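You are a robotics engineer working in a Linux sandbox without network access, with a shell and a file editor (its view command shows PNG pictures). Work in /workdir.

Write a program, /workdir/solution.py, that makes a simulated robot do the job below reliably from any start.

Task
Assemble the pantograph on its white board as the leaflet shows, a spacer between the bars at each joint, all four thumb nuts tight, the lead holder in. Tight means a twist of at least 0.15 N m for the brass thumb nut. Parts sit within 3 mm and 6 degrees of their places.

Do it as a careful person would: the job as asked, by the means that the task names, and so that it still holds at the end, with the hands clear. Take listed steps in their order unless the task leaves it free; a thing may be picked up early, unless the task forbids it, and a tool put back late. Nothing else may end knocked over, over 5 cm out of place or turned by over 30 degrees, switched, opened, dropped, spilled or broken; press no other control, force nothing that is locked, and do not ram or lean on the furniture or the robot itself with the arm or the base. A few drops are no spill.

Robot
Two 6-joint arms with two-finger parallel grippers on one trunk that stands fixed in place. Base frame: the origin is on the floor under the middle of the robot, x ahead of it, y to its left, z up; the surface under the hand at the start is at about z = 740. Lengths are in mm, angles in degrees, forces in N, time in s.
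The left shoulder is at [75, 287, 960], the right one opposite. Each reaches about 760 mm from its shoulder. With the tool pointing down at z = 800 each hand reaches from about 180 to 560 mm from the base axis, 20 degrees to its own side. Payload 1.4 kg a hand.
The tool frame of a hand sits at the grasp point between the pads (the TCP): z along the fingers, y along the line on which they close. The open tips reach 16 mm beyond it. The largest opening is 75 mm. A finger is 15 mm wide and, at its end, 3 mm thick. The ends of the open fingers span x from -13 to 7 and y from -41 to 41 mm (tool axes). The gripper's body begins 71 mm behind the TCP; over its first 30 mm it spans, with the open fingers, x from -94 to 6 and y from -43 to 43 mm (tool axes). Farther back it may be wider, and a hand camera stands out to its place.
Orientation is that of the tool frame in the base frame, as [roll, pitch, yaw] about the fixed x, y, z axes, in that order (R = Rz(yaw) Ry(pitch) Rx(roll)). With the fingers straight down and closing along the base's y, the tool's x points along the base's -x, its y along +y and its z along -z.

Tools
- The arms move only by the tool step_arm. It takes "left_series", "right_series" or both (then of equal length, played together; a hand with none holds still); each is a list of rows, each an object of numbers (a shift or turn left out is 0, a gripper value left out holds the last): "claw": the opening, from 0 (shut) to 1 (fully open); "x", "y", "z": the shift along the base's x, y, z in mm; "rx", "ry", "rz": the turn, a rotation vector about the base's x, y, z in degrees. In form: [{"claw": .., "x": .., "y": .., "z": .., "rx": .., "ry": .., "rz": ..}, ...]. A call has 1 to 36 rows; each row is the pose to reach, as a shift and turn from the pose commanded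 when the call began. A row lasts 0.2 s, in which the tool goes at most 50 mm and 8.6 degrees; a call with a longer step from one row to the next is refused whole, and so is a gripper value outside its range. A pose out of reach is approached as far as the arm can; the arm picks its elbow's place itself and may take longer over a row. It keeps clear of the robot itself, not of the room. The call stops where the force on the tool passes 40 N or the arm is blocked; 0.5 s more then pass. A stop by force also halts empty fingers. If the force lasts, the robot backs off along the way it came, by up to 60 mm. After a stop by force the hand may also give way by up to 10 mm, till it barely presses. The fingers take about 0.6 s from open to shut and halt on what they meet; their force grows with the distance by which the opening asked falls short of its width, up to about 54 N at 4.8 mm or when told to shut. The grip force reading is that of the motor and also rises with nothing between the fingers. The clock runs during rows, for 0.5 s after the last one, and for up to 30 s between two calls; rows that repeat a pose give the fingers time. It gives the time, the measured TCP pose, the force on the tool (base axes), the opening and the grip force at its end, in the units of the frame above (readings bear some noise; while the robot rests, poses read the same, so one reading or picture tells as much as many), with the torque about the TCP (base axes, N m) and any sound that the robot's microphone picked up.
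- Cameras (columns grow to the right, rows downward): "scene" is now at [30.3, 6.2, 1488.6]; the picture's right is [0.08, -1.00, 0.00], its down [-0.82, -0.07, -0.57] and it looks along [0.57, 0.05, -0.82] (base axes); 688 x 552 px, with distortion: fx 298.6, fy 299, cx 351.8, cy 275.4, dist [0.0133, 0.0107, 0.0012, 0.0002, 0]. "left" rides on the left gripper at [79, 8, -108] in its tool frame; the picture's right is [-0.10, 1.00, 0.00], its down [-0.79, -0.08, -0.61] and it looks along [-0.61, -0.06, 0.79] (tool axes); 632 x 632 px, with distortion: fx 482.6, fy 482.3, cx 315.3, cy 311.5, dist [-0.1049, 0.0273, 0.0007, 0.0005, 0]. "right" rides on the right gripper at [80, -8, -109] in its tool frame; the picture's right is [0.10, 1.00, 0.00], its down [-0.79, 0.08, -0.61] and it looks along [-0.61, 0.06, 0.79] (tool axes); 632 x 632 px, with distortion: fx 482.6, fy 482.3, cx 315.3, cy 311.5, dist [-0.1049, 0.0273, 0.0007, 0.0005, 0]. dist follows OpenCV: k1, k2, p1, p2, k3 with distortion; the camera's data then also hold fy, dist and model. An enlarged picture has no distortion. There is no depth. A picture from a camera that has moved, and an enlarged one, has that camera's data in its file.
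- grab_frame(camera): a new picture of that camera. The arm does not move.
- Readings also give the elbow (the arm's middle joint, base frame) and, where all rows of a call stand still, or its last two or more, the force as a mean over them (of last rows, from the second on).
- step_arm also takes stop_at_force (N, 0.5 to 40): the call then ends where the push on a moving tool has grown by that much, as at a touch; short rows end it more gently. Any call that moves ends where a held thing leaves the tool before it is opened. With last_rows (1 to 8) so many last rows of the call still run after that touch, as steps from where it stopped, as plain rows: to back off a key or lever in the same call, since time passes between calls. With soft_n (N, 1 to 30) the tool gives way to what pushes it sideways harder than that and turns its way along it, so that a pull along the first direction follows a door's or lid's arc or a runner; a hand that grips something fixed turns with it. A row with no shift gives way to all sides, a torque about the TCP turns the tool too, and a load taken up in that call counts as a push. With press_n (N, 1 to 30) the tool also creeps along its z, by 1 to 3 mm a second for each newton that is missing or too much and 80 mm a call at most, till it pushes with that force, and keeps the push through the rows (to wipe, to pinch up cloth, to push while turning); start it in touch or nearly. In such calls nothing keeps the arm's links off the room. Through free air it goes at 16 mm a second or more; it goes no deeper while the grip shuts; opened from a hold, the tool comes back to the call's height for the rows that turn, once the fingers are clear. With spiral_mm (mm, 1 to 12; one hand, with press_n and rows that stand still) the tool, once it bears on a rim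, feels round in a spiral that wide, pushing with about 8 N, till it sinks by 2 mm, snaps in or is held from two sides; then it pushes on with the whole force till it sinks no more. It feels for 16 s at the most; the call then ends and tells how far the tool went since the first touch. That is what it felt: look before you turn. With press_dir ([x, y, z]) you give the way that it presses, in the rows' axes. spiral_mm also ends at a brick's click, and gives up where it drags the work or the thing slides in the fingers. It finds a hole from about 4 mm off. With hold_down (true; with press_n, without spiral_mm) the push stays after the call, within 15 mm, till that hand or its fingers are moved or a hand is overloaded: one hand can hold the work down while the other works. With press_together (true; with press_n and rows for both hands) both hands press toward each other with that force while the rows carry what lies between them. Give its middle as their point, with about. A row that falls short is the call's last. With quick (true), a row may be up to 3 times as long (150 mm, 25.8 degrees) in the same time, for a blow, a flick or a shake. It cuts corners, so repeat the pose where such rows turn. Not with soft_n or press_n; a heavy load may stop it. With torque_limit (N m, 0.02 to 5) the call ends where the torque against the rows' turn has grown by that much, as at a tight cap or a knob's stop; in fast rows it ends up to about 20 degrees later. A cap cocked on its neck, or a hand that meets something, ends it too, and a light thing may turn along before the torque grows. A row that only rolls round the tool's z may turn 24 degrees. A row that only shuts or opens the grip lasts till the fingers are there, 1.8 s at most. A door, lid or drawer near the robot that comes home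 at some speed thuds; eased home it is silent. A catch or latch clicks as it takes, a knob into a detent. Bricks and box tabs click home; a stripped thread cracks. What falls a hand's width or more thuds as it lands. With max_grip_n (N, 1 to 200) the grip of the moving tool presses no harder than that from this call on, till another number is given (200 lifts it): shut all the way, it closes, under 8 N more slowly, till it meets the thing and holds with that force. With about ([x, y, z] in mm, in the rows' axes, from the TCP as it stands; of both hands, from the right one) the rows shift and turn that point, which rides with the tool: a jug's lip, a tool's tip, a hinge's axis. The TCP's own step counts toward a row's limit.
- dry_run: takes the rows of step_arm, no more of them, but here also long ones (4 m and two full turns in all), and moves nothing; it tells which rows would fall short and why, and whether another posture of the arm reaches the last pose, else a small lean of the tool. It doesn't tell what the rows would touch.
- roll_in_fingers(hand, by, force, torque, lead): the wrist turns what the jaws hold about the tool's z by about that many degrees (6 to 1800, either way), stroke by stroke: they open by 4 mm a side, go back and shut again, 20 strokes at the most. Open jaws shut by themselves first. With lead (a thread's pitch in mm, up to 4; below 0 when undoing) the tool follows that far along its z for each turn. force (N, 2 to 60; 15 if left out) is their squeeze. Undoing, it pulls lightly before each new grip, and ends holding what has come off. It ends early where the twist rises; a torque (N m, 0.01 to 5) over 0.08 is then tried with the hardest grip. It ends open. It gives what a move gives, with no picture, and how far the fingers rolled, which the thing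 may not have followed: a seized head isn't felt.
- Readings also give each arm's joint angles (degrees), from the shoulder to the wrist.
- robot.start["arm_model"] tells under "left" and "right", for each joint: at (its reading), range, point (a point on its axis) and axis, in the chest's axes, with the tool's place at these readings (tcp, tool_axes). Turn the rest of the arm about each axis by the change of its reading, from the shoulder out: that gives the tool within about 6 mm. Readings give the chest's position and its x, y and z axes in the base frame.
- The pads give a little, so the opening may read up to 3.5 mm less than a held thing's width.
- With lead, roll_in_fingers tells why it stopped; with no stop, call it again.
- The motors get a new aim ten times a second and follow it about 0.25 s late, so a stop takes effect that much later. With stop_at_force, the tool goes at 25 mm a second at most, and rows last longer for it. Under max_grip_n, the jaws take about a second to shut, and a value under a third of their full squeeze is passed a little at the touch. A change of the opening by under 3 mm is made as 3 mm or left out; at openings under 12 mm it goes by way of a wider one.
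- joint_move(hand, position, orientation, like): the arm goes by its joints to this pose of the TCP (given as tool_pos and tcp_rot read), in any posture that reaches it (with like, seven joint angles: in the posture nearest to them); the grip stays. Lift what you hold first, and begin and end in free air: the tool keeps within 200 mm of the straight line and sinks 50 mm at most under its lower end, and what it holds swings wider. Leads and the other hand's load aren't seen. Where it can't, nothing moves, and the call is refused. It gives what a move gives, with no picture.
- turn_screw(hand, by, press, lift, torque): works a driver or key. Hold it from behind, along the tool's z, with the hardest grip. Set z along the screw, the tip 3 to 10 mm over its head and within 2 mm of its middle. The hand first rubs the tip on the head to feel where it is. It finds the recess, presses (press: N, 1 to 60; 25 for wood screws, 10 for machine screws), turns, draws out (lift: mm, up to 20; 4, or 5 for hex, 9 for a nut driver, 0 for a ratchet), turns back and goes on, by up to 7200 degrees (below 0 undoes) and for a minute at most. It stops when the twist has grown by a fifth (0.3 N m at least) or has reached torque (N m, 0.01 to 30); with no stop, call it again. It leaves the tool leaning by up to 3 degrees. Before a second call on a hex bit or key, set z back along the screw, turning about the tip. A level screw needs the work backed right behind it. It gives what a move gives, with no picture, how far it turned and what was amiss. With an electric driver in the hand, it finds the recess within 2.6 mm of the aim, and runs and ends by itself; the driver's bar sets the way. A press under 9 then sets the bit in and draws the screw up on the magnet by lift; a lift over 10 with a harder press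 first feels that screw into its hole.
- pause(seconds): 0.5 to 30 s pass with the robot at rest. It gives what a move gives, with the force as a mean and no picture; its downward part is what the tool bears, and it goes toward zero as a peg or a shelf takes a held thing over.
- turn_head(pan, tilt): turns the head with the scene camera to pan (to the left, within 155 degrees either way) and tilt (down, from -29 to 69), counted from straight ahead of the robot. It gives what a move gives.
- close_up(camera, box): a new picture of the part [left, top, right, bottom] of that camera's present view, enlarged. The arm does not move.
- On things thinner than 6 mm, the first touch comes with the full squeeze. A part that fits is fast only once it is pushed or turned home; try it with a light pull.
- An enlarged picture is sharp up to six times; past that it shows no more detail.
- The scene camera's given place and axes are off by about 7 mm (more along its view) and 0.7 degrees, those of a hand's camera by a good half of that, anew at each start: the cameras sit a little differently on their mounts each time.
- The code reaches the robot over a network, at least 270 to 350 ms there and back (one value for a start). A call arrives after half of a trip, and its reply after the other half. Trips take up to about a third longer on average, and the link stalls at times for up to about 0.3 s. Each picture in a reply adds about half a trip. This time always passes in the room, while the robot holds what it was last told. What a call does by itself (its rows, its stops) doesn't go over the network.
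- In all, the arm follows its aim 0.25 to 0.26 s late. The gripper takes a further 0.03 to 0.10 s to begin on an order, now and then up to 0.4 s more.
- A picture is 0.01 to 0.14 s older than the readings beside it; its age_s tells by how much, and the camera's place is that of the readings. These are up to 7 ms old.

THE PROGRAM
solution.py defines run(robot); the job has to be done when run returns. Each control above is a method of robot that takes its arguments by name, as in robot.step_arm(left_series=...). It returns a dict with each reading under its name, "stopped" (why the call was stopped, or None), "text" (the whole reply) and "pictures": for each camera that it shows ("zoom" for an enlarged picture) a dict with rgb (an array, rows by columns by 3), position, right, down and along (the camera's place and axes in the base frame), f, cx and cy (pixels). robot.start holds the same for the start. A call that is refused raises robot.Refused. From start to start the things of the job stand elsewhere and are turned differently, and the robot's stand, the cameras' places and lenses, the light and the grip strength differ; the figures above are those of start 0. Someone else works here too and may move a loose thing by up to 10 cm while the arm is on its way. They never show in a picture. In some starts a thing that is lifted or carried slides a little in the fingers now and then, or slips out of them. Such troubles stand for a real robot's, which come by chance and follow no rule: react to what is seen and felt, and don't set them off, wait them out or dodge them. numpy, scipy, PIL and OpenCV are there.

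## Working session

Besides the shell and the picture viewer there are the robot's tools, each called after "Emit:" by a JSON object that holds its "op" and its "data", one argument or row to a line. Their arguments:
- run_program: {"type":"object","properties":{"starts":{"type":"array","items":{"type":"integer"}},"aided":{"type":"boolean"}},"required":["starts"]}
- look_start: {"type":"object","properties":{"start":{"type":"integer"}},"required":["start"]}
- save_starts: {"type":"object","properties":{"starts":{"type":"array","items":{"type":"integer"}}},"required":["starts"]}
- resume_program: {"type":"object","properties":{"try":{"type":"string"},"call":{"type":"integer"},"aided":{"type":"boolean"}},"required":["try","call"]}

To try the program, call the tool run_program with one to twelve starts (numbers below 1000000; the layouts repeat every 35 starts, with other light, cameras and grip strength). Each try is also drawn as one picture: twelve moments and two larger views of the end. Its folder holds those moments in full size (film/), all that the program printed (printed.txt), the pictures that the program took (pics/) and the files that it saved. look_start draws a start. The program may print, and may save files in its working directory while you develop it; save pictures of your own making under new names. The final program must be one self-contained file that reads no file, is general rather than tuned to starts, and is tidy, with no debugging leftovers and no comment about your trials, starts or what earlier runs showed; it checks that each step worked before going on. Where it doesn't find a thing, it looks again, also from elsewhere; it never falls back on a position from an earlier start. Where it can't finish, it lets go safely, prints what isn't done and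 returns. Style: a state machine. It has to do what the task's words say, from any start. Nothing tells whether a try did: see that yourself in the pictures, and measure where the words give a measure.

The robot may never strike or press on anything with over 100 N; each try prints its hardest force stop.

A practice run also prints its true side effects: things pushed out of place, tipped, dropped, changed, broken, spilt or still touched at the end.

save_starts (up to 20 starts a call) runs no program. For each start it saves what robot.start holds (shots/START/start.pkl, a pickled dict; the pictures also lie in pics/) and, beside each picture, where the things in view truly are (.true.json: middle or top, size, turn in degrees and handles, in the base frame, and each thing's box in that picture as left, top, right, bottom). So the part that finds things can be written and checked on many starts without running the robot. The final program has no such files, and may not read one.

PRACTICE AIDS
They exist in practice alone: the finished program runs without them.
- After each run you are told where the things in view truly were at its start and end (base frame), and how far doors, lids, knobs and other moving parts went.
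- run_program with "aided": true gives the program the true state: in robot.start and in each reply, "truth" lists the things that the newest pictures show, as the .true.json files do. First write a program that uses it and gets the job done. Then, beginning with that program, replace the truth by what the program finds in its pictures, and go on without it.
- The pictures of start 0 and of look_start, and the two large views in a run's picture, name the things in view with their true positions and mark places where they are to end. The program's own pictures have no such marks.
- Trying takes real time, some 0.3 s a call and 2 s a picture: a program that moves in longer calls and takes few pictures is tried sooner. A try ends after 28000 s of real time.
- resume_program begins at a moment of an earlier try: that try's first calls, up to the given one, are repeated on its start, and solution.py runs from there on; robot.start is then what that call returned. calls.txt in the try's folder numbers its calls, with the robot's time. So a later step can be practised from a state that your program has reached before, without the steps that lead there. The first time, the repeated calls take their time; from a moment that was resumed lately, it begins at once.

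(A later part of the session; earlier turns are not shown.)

View /tmp/m.png

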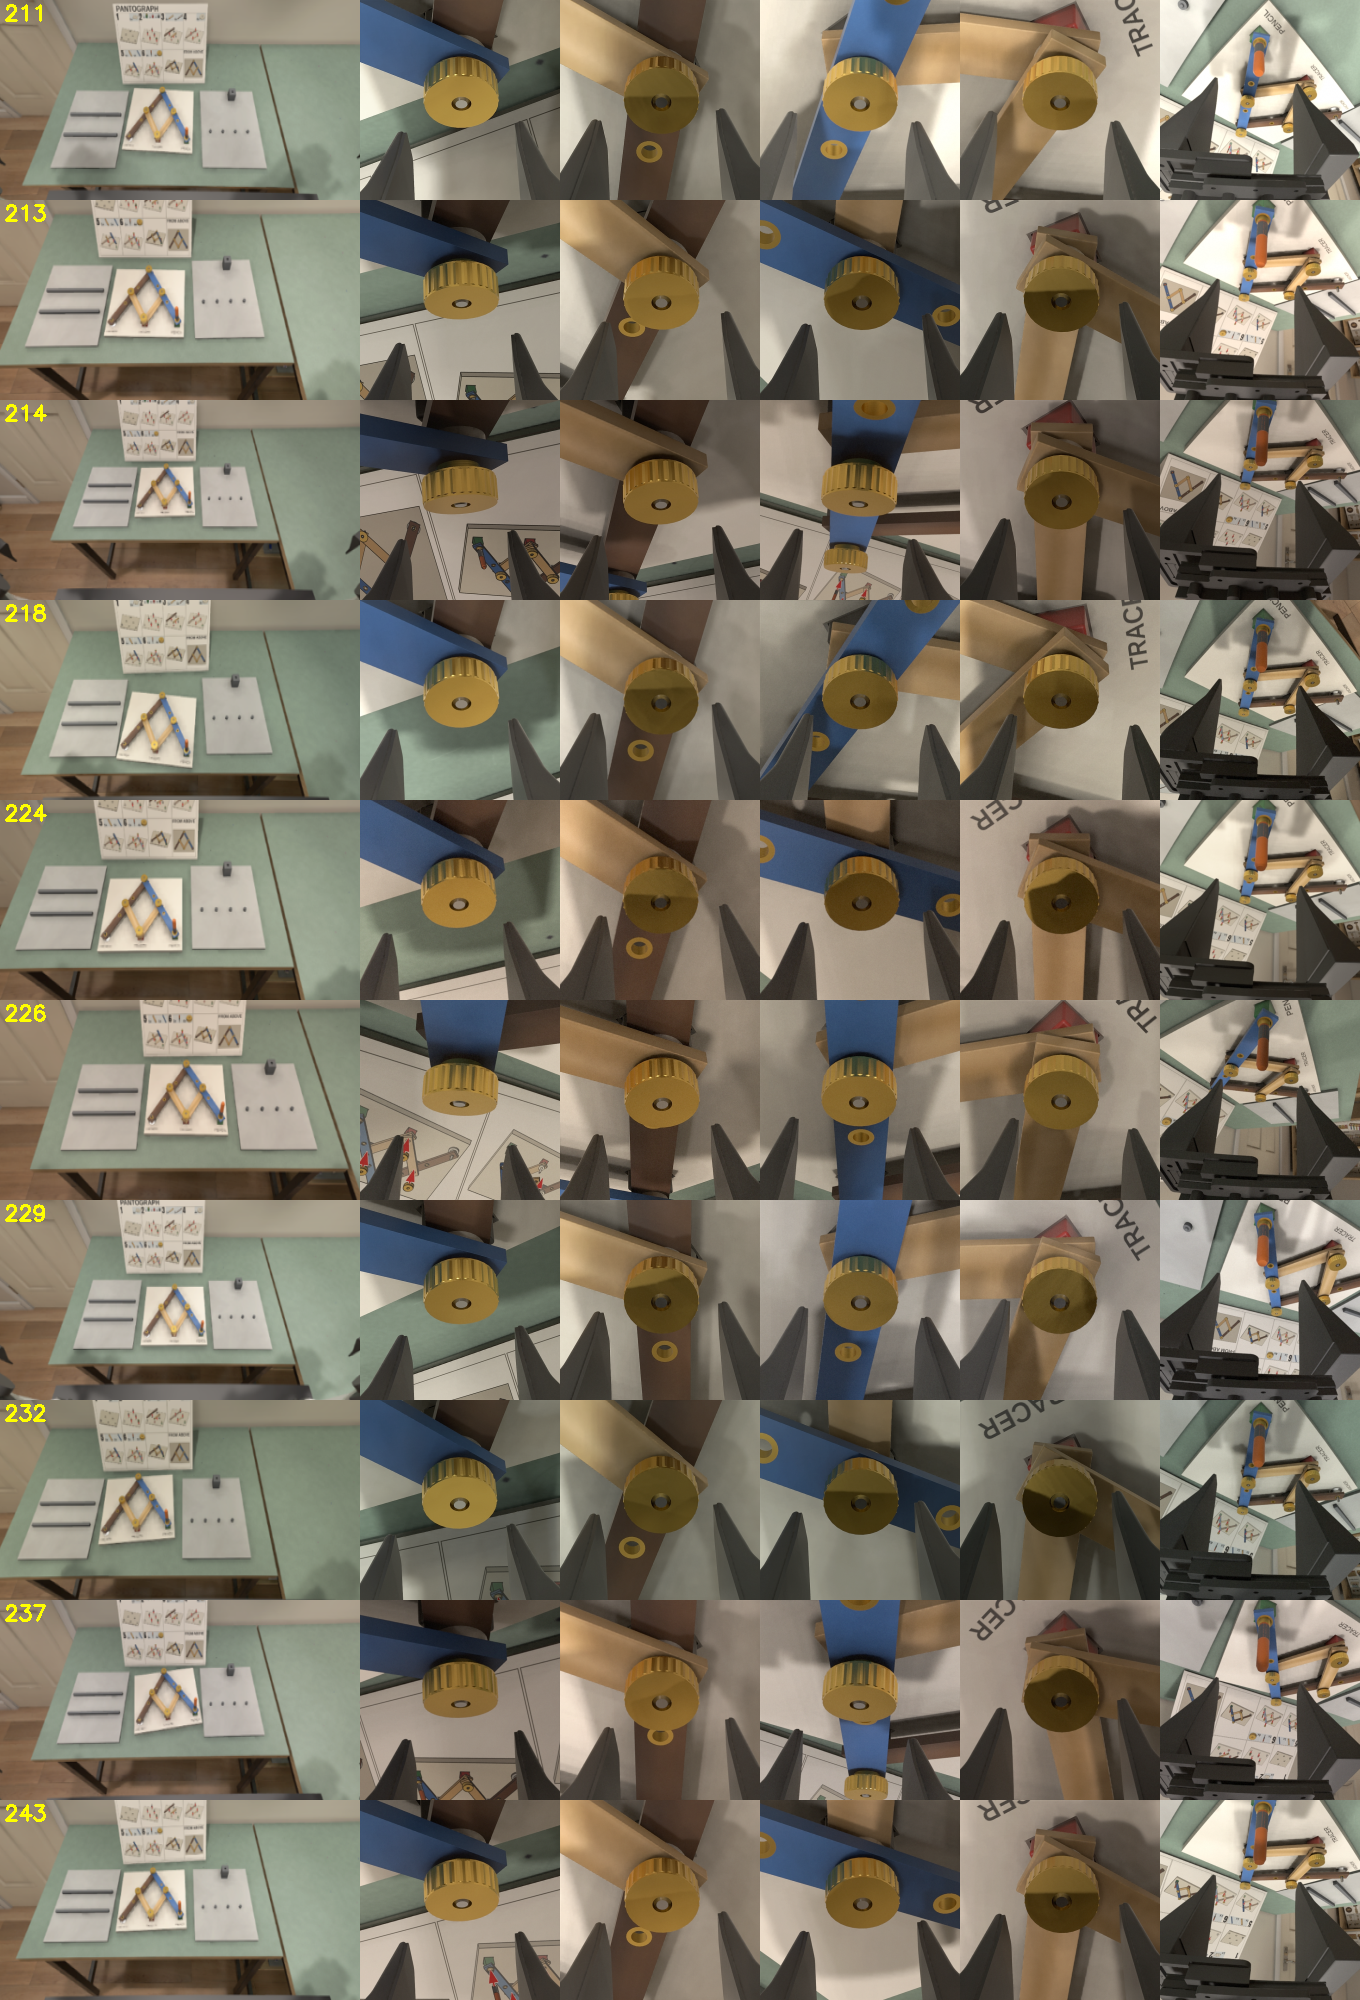

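```bash
cd /workdir; python3 src/pics.py 043_start218 8 170 1-70; cp /tmp/m.png /tmp/a.png; python3 src/pics.py 043_start237 8 170 1-70; python3 -c "
import cv2,numpy as np
cv2.imwrite('/tmp/m.png',np.vstack([cv2.imread('/tmp/a.png'),np.full((12,1360,3),255,np.uint8),cv2.imread('/tmp/m.png')]))"; cmp solution.py old/src_043/solution.py && echo same
```

```text
same
```

View /tmp/m.png

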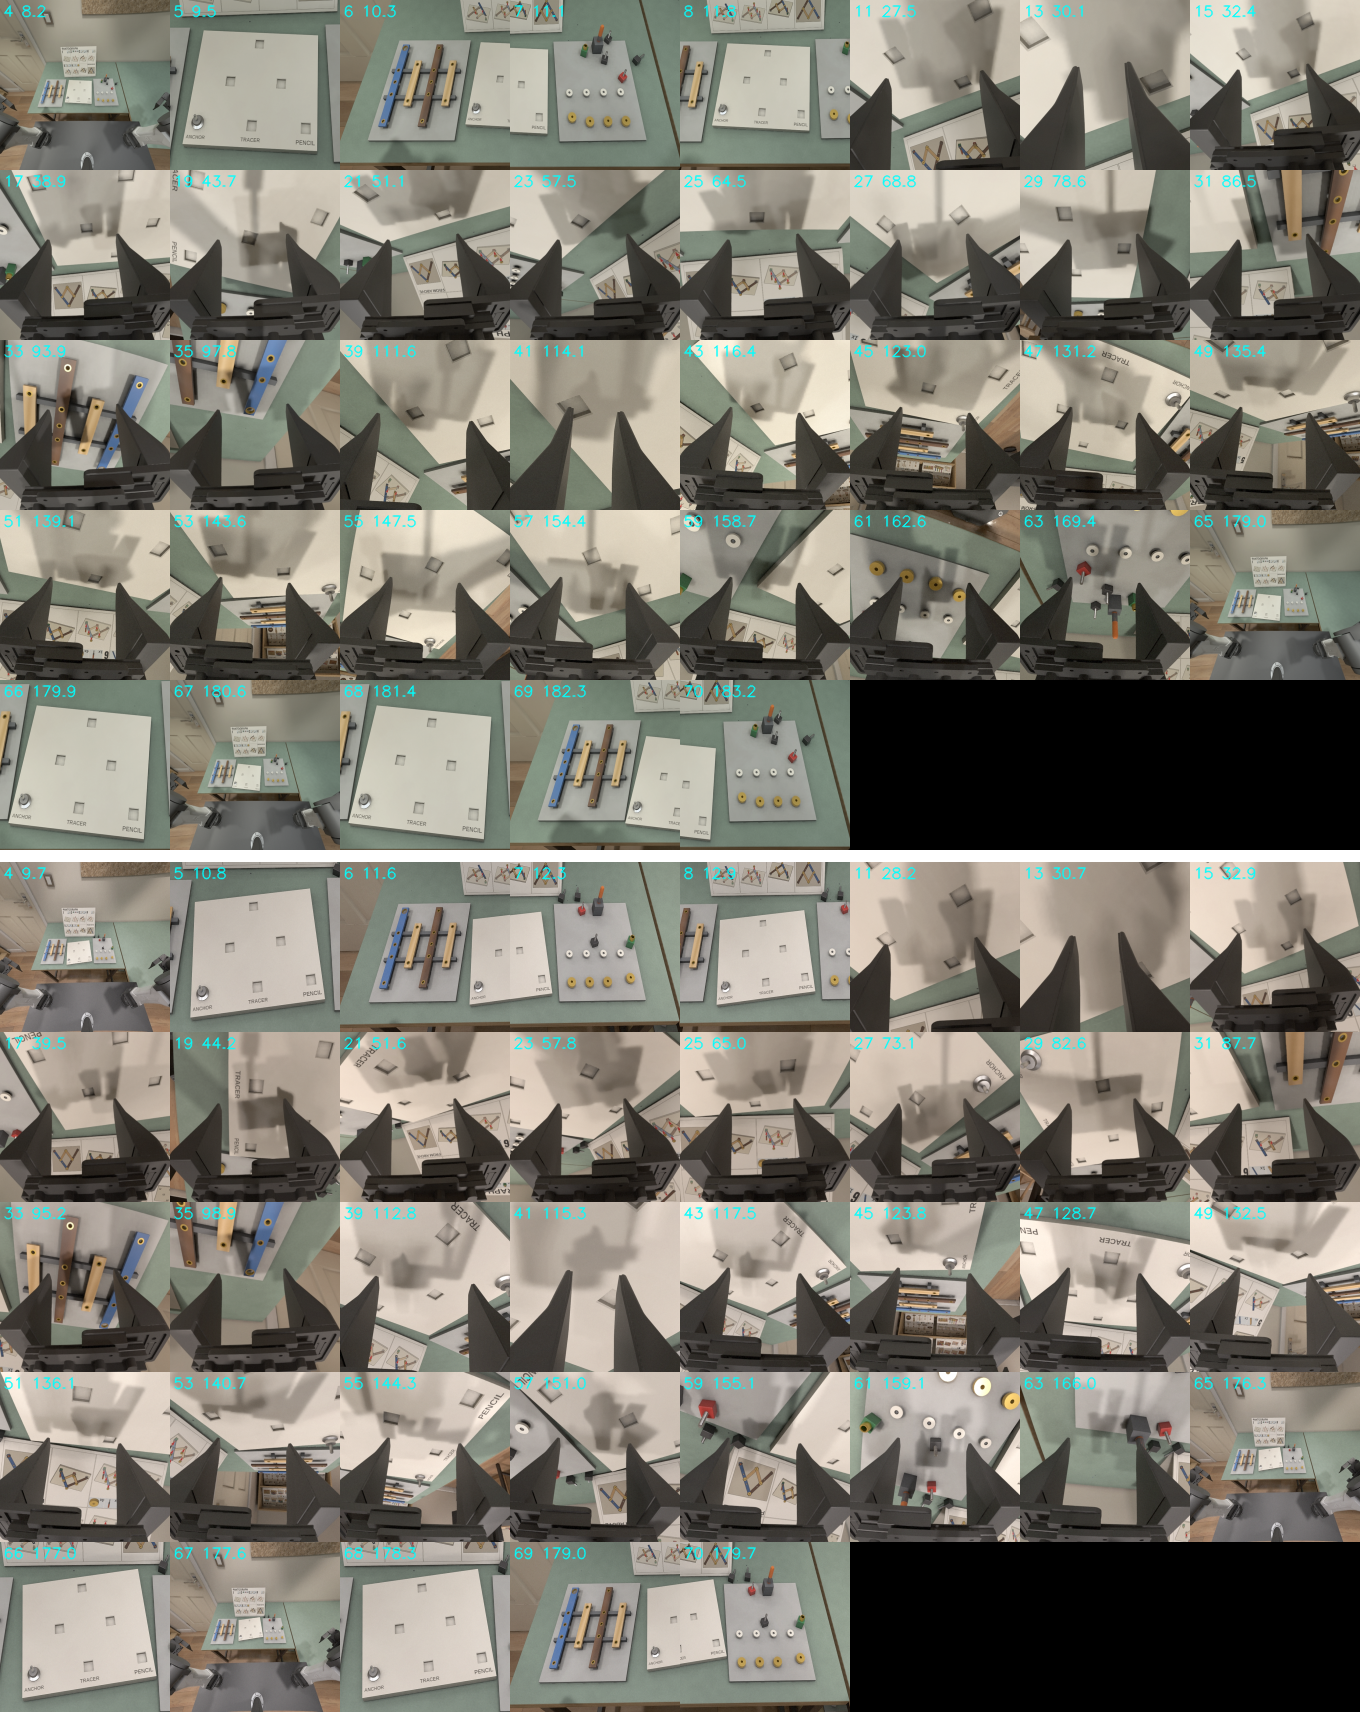

